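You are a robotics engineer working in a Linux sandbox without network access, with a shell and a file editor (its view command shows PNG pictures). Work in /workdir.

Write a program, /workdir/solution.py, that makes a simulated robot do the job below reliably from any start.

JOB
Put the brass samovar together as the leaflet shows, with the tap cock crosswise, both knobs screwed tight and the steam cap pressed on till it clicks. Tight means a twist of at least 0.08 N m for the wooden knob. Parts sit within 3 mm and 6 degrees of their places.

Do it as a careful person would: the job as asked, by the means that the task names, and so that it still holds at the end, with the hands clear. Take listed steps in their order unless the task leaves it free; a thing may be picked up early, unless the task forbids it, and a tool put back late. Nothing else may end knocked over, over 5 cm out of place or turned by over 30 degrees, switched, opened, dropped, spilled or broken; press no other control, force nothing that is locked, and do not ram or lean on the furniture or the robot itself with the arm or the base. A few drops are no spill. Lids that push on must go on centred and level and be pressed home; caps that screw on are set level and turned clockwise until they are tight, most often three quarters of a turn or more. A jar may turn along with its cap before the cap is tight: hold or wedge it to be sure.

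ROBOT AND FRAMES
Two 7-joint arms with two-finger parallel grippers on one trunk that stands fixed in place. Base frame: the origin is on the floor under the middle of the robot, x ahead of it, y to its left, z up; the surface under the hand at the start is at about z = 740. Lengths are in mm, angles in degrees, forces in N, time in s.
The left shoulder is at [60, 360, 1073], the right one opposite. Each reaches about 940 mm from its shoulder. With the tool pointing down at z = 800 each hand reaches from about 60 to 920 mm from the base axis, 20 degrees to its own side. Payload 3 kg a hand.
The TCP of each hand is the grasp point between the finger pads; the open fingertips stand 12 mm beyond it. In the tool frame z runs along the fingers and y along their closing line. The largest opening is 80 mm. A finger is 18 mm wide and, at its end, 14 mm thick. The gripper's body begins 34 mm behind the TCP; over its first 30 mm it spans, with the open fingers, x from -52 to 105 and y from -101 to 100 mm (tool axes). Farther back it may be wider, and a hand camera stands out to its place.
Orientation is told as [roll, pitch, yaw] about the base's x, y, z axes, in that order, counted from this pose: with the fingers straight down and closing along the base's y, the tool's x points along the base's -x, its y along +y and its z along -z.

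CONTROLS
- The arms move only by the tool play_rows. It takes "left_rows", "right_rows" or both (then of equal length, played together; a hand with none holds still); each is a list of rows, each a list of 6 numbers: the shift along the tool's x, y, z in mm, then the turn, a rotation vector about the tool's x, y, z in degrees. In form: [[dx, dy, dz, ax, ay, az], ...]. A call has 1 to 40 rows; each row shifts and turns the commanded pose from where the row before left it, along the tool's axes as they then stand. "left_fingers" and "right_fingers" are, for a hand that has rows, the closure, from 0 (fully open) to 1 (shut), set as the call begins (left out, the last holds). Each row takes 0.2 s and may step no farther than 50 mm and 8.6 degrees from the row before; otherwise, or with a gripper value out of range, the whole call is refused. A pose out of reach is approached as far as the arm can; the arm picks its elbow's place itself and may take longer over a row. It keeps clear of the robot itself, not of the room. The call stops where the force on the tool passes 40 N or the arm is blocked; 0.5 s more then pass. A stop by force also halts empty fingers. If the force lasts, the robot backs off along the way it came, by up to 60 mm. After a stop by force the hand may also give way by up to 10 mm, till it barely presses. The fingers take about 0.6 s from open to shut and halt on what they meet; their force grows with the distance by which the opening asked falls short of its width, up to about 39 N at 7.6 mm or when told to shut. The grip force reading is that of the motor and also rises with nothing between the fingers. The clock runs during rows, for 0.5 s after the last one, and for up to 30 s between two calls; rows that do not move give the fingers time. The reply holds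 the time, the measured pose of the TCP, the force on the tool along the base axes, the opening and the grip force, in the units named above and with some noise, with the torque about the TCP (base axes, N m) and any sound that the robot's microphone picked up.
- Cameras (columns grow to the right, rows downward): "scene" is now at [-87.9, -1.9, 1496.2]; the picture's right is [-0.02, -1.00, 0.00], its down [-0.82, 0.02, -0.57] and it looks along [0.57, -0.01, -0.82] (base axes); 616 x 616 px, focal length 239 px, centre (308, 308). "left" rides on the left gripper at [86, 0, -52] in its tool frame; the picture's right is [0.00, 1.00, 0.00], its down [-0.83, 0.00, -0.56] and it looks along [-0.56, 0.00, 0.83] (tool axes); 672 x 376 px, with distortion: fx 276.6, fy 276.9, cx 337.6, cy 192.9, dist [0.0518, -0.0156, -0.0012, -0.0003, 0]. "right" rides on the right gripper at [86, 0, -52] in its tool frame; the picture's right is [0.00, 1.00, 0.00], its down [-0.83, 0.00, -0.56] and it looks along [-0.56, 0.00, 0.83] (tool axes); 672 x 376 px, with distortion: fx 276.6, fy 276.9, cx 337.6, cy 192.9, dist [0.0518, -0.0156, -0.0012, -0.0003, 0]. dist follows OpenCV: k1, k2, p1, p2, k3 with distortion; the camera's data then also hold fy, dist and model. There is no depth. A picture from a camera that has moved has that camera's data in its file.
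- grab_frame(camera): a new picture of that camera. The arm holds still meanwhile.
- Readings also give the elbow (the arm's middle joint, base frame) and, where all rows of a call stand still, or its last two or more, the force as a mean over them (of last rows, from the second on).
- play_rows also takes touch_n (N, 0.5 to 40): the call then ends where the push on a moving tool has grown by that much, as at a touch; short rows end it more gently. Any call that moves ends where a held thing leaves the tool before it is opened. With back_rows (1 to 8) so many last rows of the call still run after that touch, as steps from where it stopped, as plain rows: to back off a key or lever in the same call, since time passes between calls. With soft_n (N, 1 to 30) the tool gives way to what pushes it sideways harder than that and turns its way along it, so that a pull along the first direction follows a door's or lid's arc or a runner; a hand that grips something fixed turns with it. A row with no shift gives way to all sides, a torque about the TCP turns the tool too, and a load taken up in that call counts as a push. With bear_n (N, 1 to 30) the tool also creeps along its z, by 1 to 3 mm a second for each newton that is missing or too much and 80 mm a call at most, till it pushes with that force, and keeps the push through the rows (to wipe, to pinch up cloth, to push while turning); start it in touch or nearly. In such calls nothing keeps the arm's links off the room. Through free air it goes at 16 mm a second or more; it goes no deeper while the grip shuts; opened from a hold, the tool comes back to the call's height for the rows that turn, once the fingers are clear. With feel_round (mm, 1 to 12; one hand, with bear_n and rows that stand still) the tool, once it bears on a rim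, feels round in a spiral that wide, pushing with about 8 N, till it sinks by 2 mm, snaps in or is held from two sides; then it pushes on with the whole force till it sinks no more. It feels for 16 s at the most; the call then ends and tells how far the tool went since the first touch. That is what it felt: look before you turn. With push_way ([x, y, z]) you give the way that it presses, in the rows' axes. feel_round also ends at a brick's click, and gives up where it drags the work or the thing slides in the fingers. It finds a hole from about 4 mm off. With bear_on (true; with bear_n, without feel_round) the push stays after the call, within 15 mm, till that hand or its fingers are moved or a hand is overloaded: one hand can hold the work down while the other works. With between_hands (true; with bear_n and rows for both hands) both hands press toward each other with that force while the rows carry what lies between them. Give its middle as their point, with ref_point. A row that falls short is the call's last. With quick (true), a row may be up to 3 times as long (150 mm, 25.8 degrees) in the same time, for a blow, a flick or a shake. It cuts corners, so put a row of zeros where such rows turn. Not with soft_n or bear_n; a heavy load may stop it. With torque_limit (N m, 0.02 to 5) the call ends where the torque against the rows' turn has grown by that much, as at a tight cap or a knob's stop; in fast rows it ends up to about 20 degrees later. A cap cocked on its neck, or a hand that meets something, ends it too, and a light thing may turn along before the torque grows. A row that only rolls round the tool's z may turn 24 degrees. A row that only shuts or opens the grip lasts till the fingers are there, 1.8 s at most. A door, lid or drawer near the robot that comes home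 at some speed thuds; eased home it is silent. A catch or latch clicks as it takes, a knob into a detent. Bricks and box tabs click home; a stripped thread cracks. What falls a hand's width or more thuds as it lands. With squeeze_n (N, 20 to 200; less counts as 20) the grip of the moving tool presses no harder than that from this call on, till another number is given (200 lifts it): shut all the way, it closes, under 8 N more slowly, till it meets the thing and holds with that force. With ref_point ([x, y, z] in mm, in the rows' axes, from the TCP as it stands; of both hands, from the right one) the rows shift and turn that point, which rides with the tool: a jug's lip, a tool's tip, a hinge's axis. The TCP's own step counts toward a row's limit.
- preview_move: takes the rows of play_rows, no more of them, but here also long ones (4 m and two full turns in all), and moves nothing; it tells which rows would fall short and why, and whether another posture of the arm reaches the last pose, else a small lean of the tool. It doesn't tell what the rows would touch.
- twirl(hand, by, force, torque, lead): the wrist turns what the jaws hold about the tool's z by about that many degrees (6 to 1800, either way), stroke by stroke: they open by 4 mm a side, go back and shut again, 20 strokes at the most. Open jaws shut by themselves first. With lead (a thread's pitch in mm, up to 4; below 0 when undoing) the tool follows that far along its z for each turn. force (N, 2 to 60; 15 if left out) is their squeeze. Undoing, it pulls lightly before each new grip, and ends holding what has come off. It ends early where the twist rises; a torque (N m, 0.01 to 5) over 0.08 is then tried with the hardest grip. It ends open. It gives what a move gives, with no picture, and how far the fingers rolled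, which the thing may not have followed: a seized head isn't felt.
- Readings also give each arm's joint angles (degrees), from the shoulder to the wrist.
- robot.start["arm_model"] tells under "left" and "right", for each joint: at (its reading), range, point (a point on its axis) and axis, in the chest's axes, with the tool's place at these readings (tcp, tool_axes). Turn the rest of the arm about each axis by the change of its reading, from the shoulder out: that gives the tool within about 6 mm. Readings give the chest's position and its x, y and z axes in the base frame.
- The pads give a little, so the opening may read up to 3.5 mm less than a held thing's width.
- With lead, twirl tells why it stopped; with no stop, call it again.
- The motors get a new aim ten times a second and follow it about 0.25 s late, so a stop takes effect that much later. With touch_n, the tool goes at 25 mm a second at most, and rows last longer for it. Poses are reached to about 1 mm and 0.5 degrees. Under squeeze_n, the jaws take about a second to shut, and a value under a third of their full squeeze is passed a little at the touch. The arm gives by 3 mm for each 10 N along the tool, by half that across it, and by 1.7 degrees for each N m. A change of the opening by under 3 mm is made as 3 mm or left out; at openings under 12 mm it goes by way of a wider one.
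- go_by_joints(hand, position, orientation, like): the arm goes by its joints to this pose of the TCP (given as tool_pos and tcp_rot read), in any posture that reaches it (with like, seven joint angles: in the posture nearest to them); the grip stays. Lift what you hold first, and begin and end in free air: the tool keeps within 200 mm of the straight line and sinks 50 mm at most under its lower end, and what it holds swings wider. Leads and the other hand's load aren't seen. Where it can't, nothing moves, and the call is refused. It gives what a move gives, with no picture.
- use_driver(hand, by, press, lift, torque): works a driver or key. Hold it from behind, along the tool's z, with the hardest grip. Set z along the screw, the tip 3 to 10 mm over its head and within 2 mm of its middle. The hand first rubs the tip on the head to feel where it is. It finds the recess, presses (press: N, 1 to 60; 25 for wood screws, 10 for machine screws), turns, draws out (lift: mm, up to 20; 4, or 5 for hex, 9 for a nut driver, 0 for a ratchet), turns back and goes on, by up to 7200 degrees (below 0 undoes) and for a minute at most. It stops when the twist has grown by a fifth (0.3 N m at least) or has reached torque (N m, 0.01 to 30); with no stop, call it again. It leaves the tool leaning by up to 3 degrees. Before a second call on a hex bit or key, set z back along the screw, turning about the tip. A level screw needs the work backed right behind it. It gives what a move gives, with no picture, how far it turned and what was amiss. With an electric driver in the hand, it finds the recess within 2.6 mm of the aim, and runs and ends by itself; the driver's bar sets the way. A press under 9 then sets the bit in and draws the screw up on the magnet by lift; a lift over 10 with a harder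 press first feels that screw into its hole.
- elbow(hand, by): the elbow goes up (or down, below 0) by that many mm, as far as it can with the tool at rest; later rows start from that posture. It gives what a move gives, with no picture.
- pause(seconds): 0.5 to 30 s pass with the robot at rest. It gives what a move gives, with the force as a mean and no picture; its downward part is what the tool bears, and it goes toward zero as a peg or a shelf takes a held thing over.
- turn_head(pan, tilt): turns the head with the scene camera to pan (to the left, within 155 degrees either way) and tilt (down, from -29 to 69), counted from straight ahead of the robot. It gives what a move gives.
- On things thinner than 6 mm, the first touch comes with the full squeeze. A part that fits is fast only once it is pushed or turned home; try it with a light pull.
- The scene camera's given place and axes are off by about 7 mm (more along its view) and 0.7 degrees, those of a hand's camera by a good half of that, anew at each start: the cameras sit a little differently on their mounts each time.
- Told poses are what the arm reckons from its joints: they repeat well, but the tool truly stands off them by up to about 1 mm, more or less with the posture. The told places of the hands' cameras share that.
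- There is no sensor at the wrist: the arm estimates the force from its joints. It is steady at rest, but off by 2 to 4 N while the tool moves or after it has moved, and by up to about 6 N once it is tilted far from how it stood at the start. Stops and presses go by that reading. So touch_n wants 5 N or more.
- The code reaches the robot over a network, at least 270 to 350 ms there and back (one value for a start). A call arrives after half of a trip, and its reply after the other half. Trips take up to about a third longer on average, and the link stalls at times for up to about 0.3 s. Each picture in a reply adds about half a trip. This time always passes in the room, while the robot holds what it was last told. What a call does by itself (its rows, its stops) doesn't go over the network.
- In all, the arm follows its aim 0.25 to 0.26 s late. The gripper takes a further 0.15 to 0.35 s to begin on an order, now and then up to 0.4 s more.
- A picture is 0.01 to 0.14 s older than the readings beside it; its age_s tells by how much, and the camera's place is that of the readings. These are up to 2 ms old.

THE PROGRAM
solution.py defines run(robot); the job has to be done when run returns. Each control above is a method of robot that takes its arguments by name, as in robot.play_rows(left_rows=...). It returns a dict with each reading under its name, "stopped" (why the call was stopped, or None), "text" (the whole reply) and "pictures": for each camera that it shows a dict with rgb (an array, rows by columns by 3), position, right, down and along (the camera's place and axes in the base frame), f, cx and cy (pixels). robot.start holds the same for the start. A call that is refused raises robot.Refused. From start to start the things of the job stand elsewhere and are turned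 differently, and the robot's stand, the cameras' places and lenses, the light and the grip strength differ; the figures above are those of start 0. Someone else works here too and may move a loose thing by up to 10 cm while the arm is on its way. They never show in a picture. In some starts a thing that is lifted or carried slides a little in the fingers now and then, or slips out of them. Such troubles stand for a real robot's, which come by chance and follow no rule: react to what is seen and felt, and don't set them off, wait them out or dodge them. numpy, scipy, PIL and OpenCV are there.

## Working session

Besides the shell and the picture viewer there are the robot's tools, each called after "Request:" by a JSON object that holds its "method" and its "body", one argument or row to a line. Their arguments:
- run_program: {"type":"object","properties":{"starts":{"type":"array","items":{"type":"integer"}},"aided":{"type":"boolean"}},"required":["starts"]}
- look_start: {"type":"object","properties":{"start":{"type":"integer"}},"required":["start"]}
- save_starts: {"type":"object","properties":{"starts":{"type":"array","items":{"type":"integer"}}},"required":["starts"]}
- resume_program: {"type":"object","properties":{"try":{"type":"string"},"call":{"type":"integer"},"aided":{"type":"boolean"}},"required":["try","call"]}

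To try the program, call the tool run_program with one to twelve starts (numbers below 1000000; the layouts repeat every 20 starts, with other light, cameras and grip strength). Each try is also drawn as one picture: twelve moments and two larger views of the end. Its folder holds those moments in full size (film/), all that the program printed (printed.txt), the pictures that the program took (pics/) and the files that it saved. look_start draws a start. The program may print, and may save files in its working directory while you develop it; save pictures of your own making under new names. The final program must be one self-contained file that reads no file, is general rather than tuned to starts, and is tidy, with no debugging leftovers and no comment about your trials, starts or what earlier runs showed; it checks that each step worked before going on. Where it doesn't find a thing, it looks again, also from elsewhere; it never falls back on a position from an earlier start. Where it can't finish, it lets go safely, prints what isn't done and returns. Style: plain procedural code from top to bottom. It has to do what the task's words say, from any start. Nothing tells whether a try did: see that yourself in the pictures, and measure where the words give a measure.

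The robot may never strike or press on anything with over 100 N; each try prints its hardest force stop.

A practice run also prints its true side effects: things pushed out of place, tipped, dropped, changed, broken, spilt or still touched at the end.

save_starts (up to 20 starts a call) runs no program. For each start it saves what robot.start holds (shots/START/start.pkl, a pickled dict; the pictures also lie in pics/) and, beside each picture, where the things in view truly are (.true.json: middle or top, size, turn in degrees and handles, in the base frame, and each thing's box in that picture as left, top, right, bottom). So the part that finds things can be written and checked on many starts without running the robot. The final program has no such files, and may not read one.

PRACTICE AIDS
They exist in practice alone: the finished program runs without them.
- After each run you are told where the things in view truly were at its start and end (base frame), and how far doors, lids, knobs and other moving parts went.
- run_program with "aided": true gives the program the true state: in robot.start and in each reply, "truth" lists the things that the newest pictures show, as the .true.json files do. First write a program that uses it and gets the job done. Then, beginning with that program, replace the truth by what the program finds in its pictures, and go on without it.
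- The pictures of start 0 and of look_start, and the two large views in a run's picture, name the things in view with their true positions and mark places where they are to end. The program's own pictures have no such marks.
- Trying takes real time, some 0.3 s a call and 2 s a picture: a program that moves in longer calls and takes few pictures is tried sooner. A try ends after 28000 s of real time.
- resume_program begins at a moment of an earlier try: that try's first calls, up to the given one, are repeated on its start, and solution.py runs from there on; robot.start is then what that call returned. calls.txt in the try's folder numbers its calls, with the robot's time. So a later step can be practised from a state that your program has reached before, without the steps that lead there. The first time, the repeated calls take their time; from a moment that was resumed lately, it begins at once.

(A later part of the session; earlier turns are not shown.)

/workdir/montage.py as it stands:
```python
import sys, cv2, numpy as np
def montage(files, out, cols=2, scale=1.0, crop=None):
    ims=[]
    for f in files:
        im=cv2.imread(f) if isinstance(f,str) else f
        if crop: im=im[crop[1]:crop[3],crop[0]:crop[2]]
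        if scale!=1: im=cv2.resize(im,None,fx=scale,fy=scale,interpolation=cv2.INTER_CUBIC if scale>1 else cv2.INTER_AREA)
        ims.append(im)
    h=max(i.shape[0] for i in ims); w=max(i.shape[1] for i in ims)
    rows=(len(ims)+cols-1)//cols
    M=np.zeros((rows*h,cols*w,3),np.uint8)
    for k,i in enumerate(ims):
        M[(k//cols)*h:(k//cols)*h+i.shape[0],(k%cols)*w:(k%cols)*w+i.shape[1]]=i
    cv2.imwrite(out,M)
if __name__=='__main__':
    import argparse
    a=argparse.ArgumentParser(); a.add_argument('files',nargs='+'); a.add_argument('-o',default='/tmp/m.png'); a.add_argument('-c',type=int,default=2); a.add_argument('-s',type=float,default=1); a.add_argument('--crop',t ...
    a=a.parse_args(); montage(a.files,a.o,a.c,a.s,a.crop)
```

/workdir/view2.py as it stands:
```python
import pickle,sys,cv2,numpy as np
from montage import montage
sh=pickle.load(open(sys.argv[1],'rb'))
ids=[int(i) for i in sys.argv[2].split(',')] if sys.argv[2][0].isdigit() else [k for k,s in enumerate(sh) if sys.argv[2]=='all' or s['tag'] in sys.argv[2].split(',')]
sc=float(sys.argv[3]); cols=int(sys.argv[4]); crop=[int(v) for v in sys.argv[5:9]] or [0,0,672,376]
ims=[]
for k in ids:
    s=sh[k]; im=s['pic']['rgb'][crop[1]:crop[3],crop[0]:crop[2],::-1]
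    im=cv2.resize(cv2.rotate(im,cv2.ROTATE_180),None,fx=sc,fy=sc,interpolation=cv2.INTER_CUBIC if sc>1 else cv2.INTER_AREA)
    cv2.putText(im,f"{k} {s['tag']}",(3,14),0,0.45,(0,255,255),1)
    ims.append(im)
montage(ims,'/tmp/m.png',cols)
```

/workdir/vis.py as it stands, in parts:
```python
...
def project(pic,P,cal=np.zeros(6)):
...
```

View /tmp/m.png

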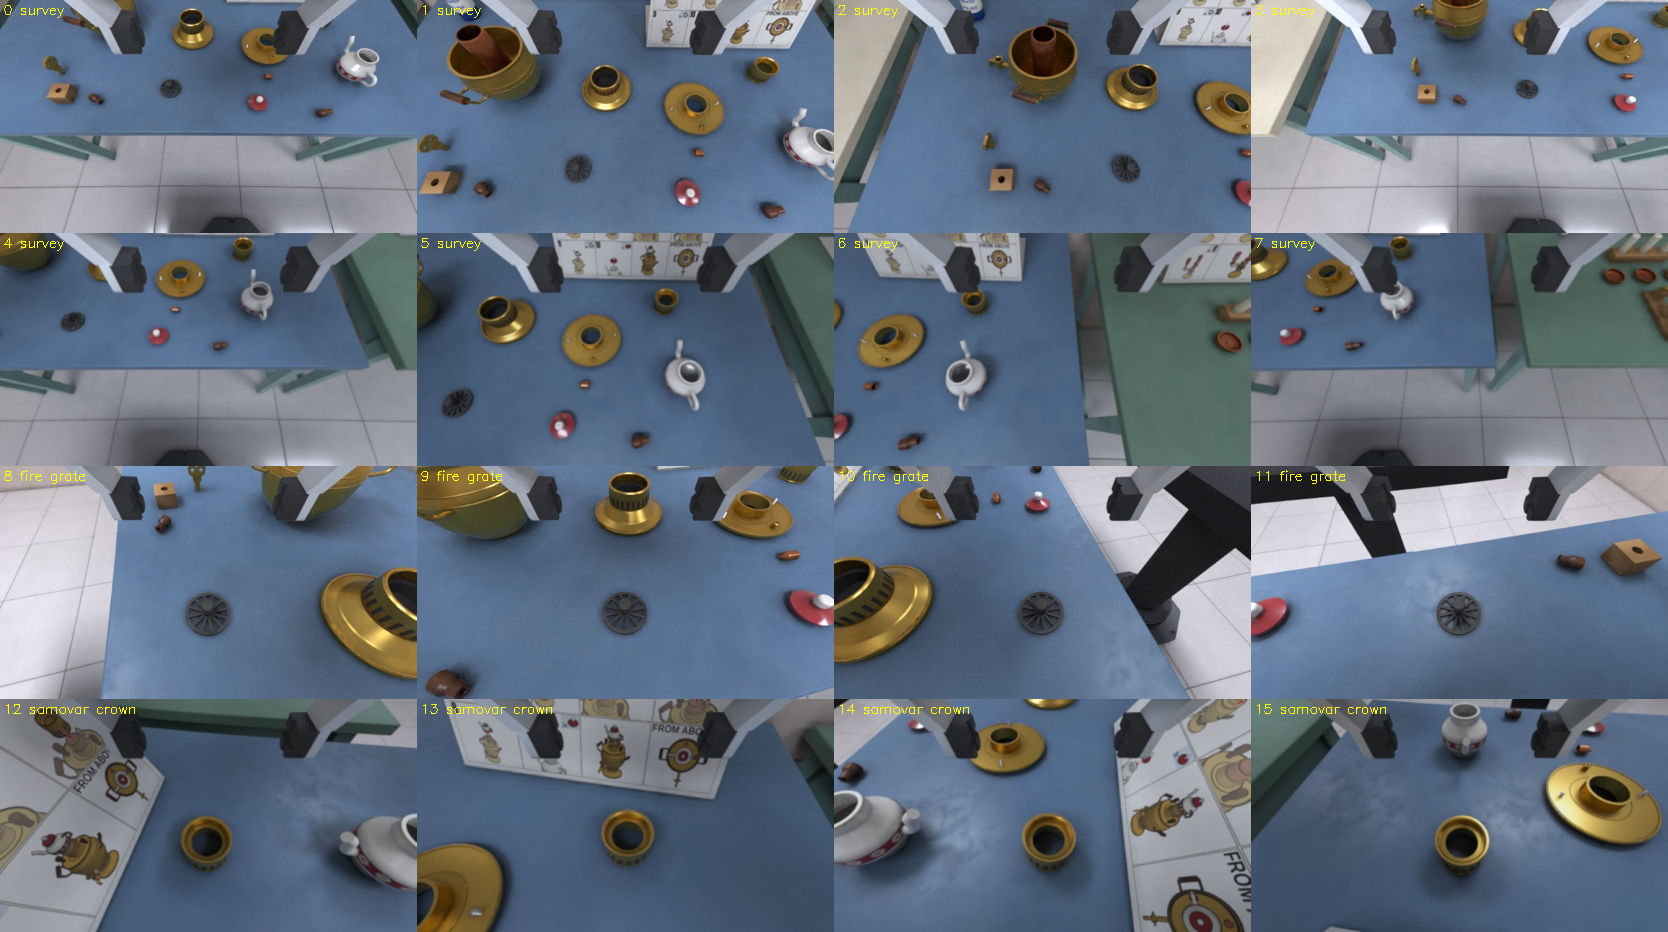

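```bash
cd /workdir; cat > /tmp/col.py <<'E'
import pickle,numpy as np,cv2,sys
sys.path.insert(0,'/workdir')
from vis import project
import matplotlib
E
python3 -c "import matplotlib; print(matplotlib.__version__)"; cat > /tmp/col.py <<'E'
import pickle,numpy as np,cv2,sys
sys.path.insert(0,'/workdir')
from vis import project
D={}
for s in range(100,112):
    for sh in pickle.load(open(f'/workdir/runs/012_start{s}/shots.pkl','rb')):
        im=sh['pic']['rgb'].astype(float)
        tb=im[(im[...,2]>im[...,0]*1.35)&(im[...,2]>im[...,1]*1.1)]
        t=np.median(tb,0)
        D.setdefault('table',[]).extend([(*c,*t) for c in tb[::400]])
        for o in sh['truth']:
            if o['name']=='leaflet': continue
            c=np.array(o['centre']); r=min(o['size'][:2])*0.3
            z={'fire grate':752,'samovar lid':750,'small teapot lid':748}.get(o['name'],c[2])
            if o['name']=='fire grate': r=4
            if o['name']=='small teapot lid': r=19
            P=np.array([[c[0]+r*np.cos(a),c[1]+r*np.sin(a),z] for a in np.linspace(0,6.28,12)])
            if o['name']=='samovar boiler': P=(P-[*c[:2],z])*.4+[*c[:2],z]
            uv=project(sh['pic'],P).round().astype(int)
            if (uv[:,0]<5).any() or (uv[:,0]>665).any() or (uv[:,1]<5).any() or (uv[:,1]>270).any(): continue
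            D.setdefault(o['name'],[]).extend([(*im[v,u],*t) for u,v in uv])
q=[5,25,50,75,95]
np.set_printoptions(precision=2,suppress=True,linewidth=200)
for k,v in D.items():
    v=np.array(v); R,G,B=v[:,:3].T+4
    print(f'{k:18s}','yel',np.percentile((R-B)/(R+B),q),'rud',np.percentile((R-G)/(R+G),q),'gb',np.percentile((G-B)/(G+B),q),'lum',np.percentile(G/v[:,4],q))
v=np.array(D['table'])[:,3:]; R,G,B=v.T+4
print('tablemed',np.percentile((R-B)/(R+B),[0,*q,100]),np.percentile((R-G)/(R+G),[0,*q,100]),np.percentile(G,[0,*q,100]))
E
python3 /tmp/col.py; cat prof.py | head -40
```

```text
table              yel [-0.26 -0.23 -0.2  -0.17 -0.15] rud [-0.14 -0.12 -0.11 -0.1  -0.08] gb [-0.13 -0.11 -0.09 -0.08 -0.06] lum [0.79 0.96 1.04 1.12 1.24]
fire grate         yel [-0.04 -0.01  0.02  0.04  0.09] rud [-0.03  0.    0.01  0.02  0.05] gb [-0.04 -0.01  0.01  0.02  0.05] lum [0.28 0.39 0.56 0.67 0.73]
tap cock           yel [-0.17  0.32  0.41  0.52  0.7 ] rud [-0.1   0.07  0.1   0.14  0.19] gb [-0.08  0.25  0.33  0.41  0.59] lum [0.51 0.63 0.74 0.94 1.23]
samovar crown      yel [-0.13  0.16  0.29  0.39  0.51] rud [-0.08 -0.01  0.03  0.09  0.13] gb [-0.06  0.16  0.27  0.33  0.41] lum [0.19 0.38 0.56 0.77 1.1 ]
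wooden knob        yel [-0.15  0.17  0.24  0.3   0.36] rud [-0.08  0.12  0.16  0.18  0.21] gb [-0.07  0.05  0.09  0.12  0.16] lum [0.32 0.46 0.56 0.66 0.98]
steam cap          yel [-0.19  0.2   0.38  0.43  0.5 ] rud [-0.11  0.12  0.22  0.25  0.28] gb [-0.08  0.07  0.17  0.21  0.27] lum [0.42 0.6  0.76 0.94 1.39]
samovar foot       yel [0.01 0.26 0.41 0.47 0.57] rud [0.   0.07 0.1  0.12 0.16] gb [0.   0.19 0.32 0.37 0.45] lum [0.19 0.35 0.71 0.92 1.19]
samovar boiler     yel [-0.11  0.4   0.67  0.77  0.84] rud [-0.05  0.09  0.28  0.37  0.51] gb [-0.05  0.3   0.4   0.57  0.68] lum [0.12 0.24 0.35 0.71 1.15]
samovar lid        yel [0.34 0.43 0.46 0.48 0.53] rud [0.06 0.1  0.11 0.12 0.15] gb [0.29 0.34 0.36 0.38 0.42] lum [0.72 0.99 1.07 1.17 1.47]
small teapot       yel [-0.07 -0.01  0.03  0.07  0.09] rud [-0.04 -0.01  0.    0.02  0.04] gb [-0.03  0.    0.03  0.05  0.06] lum [0.51 1.13 1.52 1.83 2.11]
small teapot lid   yel [-0.08  0.16  0.33  0.39  0.45] rud [-0.01  0.18  0.35  0.39  0.43] gb [-0.09 -0.05 -0.01  0.01  0.04] lum [0.48 0.56 0.62 0.79 1.96]
tablemed [-0.29 -0.25 -0.23 -0.2  -0.18 -0.16 -0.14] [-0.15 -0.14 -0.12 -0.11 -0.1  -0.09 -0.08] [ 85.  89.  95. 100. 107. 130. 185.]
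import pickle,sys
from vis import *
from montage import montage
sh=pickle.load(open('runs/005_start4/shots.pkl','rb')); cal,ce=pickle.load(open('cal4.pkl','rb'))
def grid(im,w,h,res,z0,step=10,big=50):
    im=np.ascontiguousarray(im[:,:,::-1]); ov=im.copy()
    for v in range(-300,301,step):
        x=int(round((v+w/2)/res-.5)); cv2.line(ov,(x,0),(x,im.shape[0]),(0,255,0) if v%big==0 else (255,255,255),1)
        y=int(round((z0-v+h/2)/res-.5)); cv2.line(ov,(0,y),(im.shape[1],y),(0,255,0) if v%big==0 else (255,255,255),1)
    im=cv2.addWeighted(im,.75,ov,.25,0)
    for v in range(-300,301,step*2):
        cv2.putText(im,str(v),(int((v+w/2)/res)-8,12),0,0.38,(0,0,255),1); cv2.putText(im,str(v),(0,int((z0-v+h/2)/res)+4),0,0.38,(0,0,255),1)
    return im
def side(k,w,h,res,z0,zb,step=10):
    s=sh[k]; p=s['other'][0].copy(); C,A=camera(s['pic'],cal[s['h']])
    d=p-C; d[2]=0; d/=np.linalg.norm(d); ex=np.cross(d,[0,0,1])
    o=p+[0,0,zb+z0]
    return grid(rectify(s['pic'],o,ex,[0,0,-1],w,h,res,cal[s['h']]),w,h,res,z0,step)
if __name__=='__main__':
    montage([side(13,340,250,.3,110,-152.3)],'/tmp/m1.png',1)
    montage([side(2,80,70,.2,20,-20,5),side(8,80,70,.2,30,-48.3,5),side(24,80,70,.2,20,-45,5),side(37,80,70,.2,15,-26,5),side(6,80,70,.2,30,-48.3,5),side(20,80,70,.2,15,-13.6,5)],'/tmp/m2.png',3)
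    montage([side(28,180,70,.2,15,-29),side(34,180,100,.2,40,-71)],'/tmp/m3.png',1)Traceback (most recent call last):
  File "<string>", line 1, in <module>
    import matplotlib; print(matplotlib.__version__)
    ^^^^^^^^^^^^^^^^^
ModuleNotFoundError: No module named 'matplotlib'
/tmp/col.py:19: RuntimeWarning: invalid value encountered in cast
  uv=project(sh['pic'],P).round().astype(int)
```

```bash
cd /workdir; python3 view2.py runs/005_start4/shots.pkl 11,13,12,32,34,9 1.6 3 140 0 490 376
```

```text
(no output)
```

View /tmp/m.png

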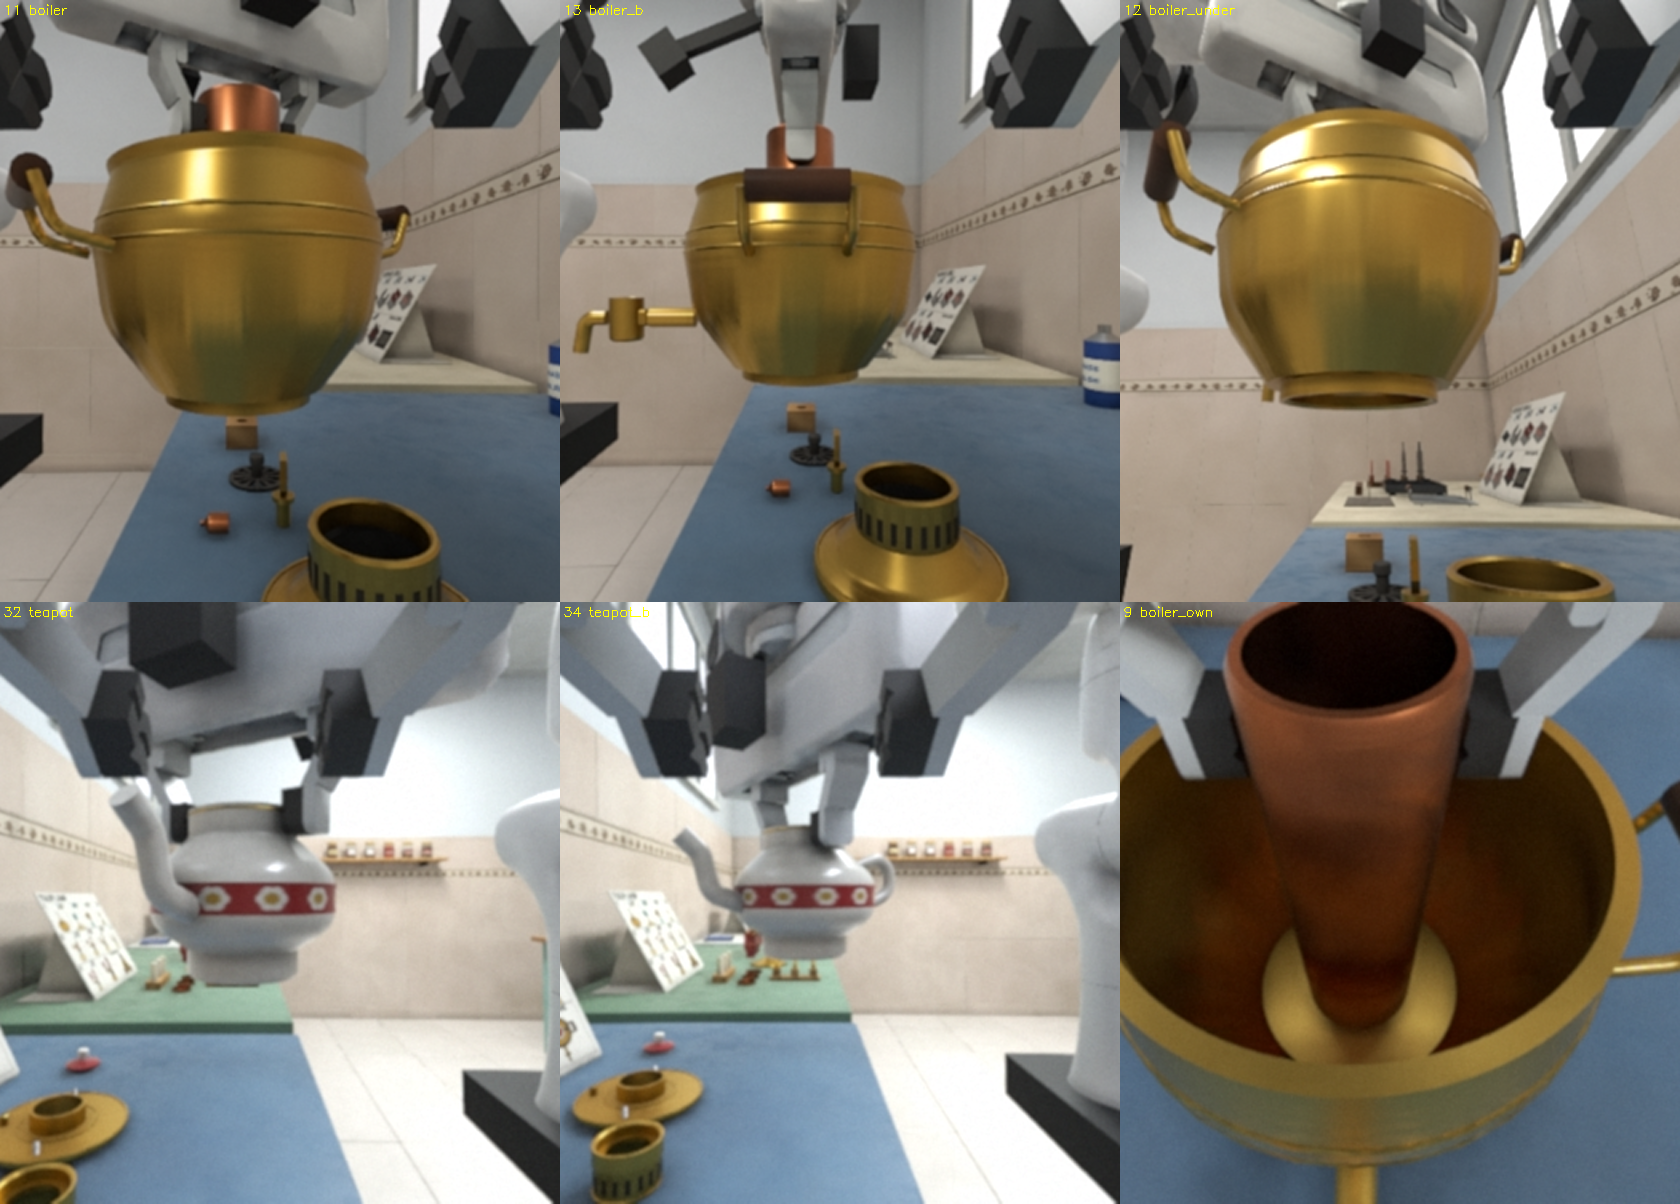

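```bash
cd /workdir; python3 prof.py; python3 - <<'E'
import cv2,numpy as np
a=cv2.imread('/tmp/m1.png'); b=cv2.imread('/tmp/m3.png'); c=cv2.imread('/tmp/m2.png')
b=cv2.resize(b,None,fx=.8,fy=.8); c=cv2.resize(c,None,fx=.9,fy=.9)
M=np.zeros((a.shape[0]+c.shape[0],a.shape[1]+b.shape[1],3),np.uint8)
M[:a.shape[0],:a.shape[1]]=a; M[:b.shape[0],a.shape[1]:]=b; M[a.shape[0]:,:c.shape[1]]=c
cv2.imwrite('/tmp/m.png',M)
E
```

```text
(no output)
```

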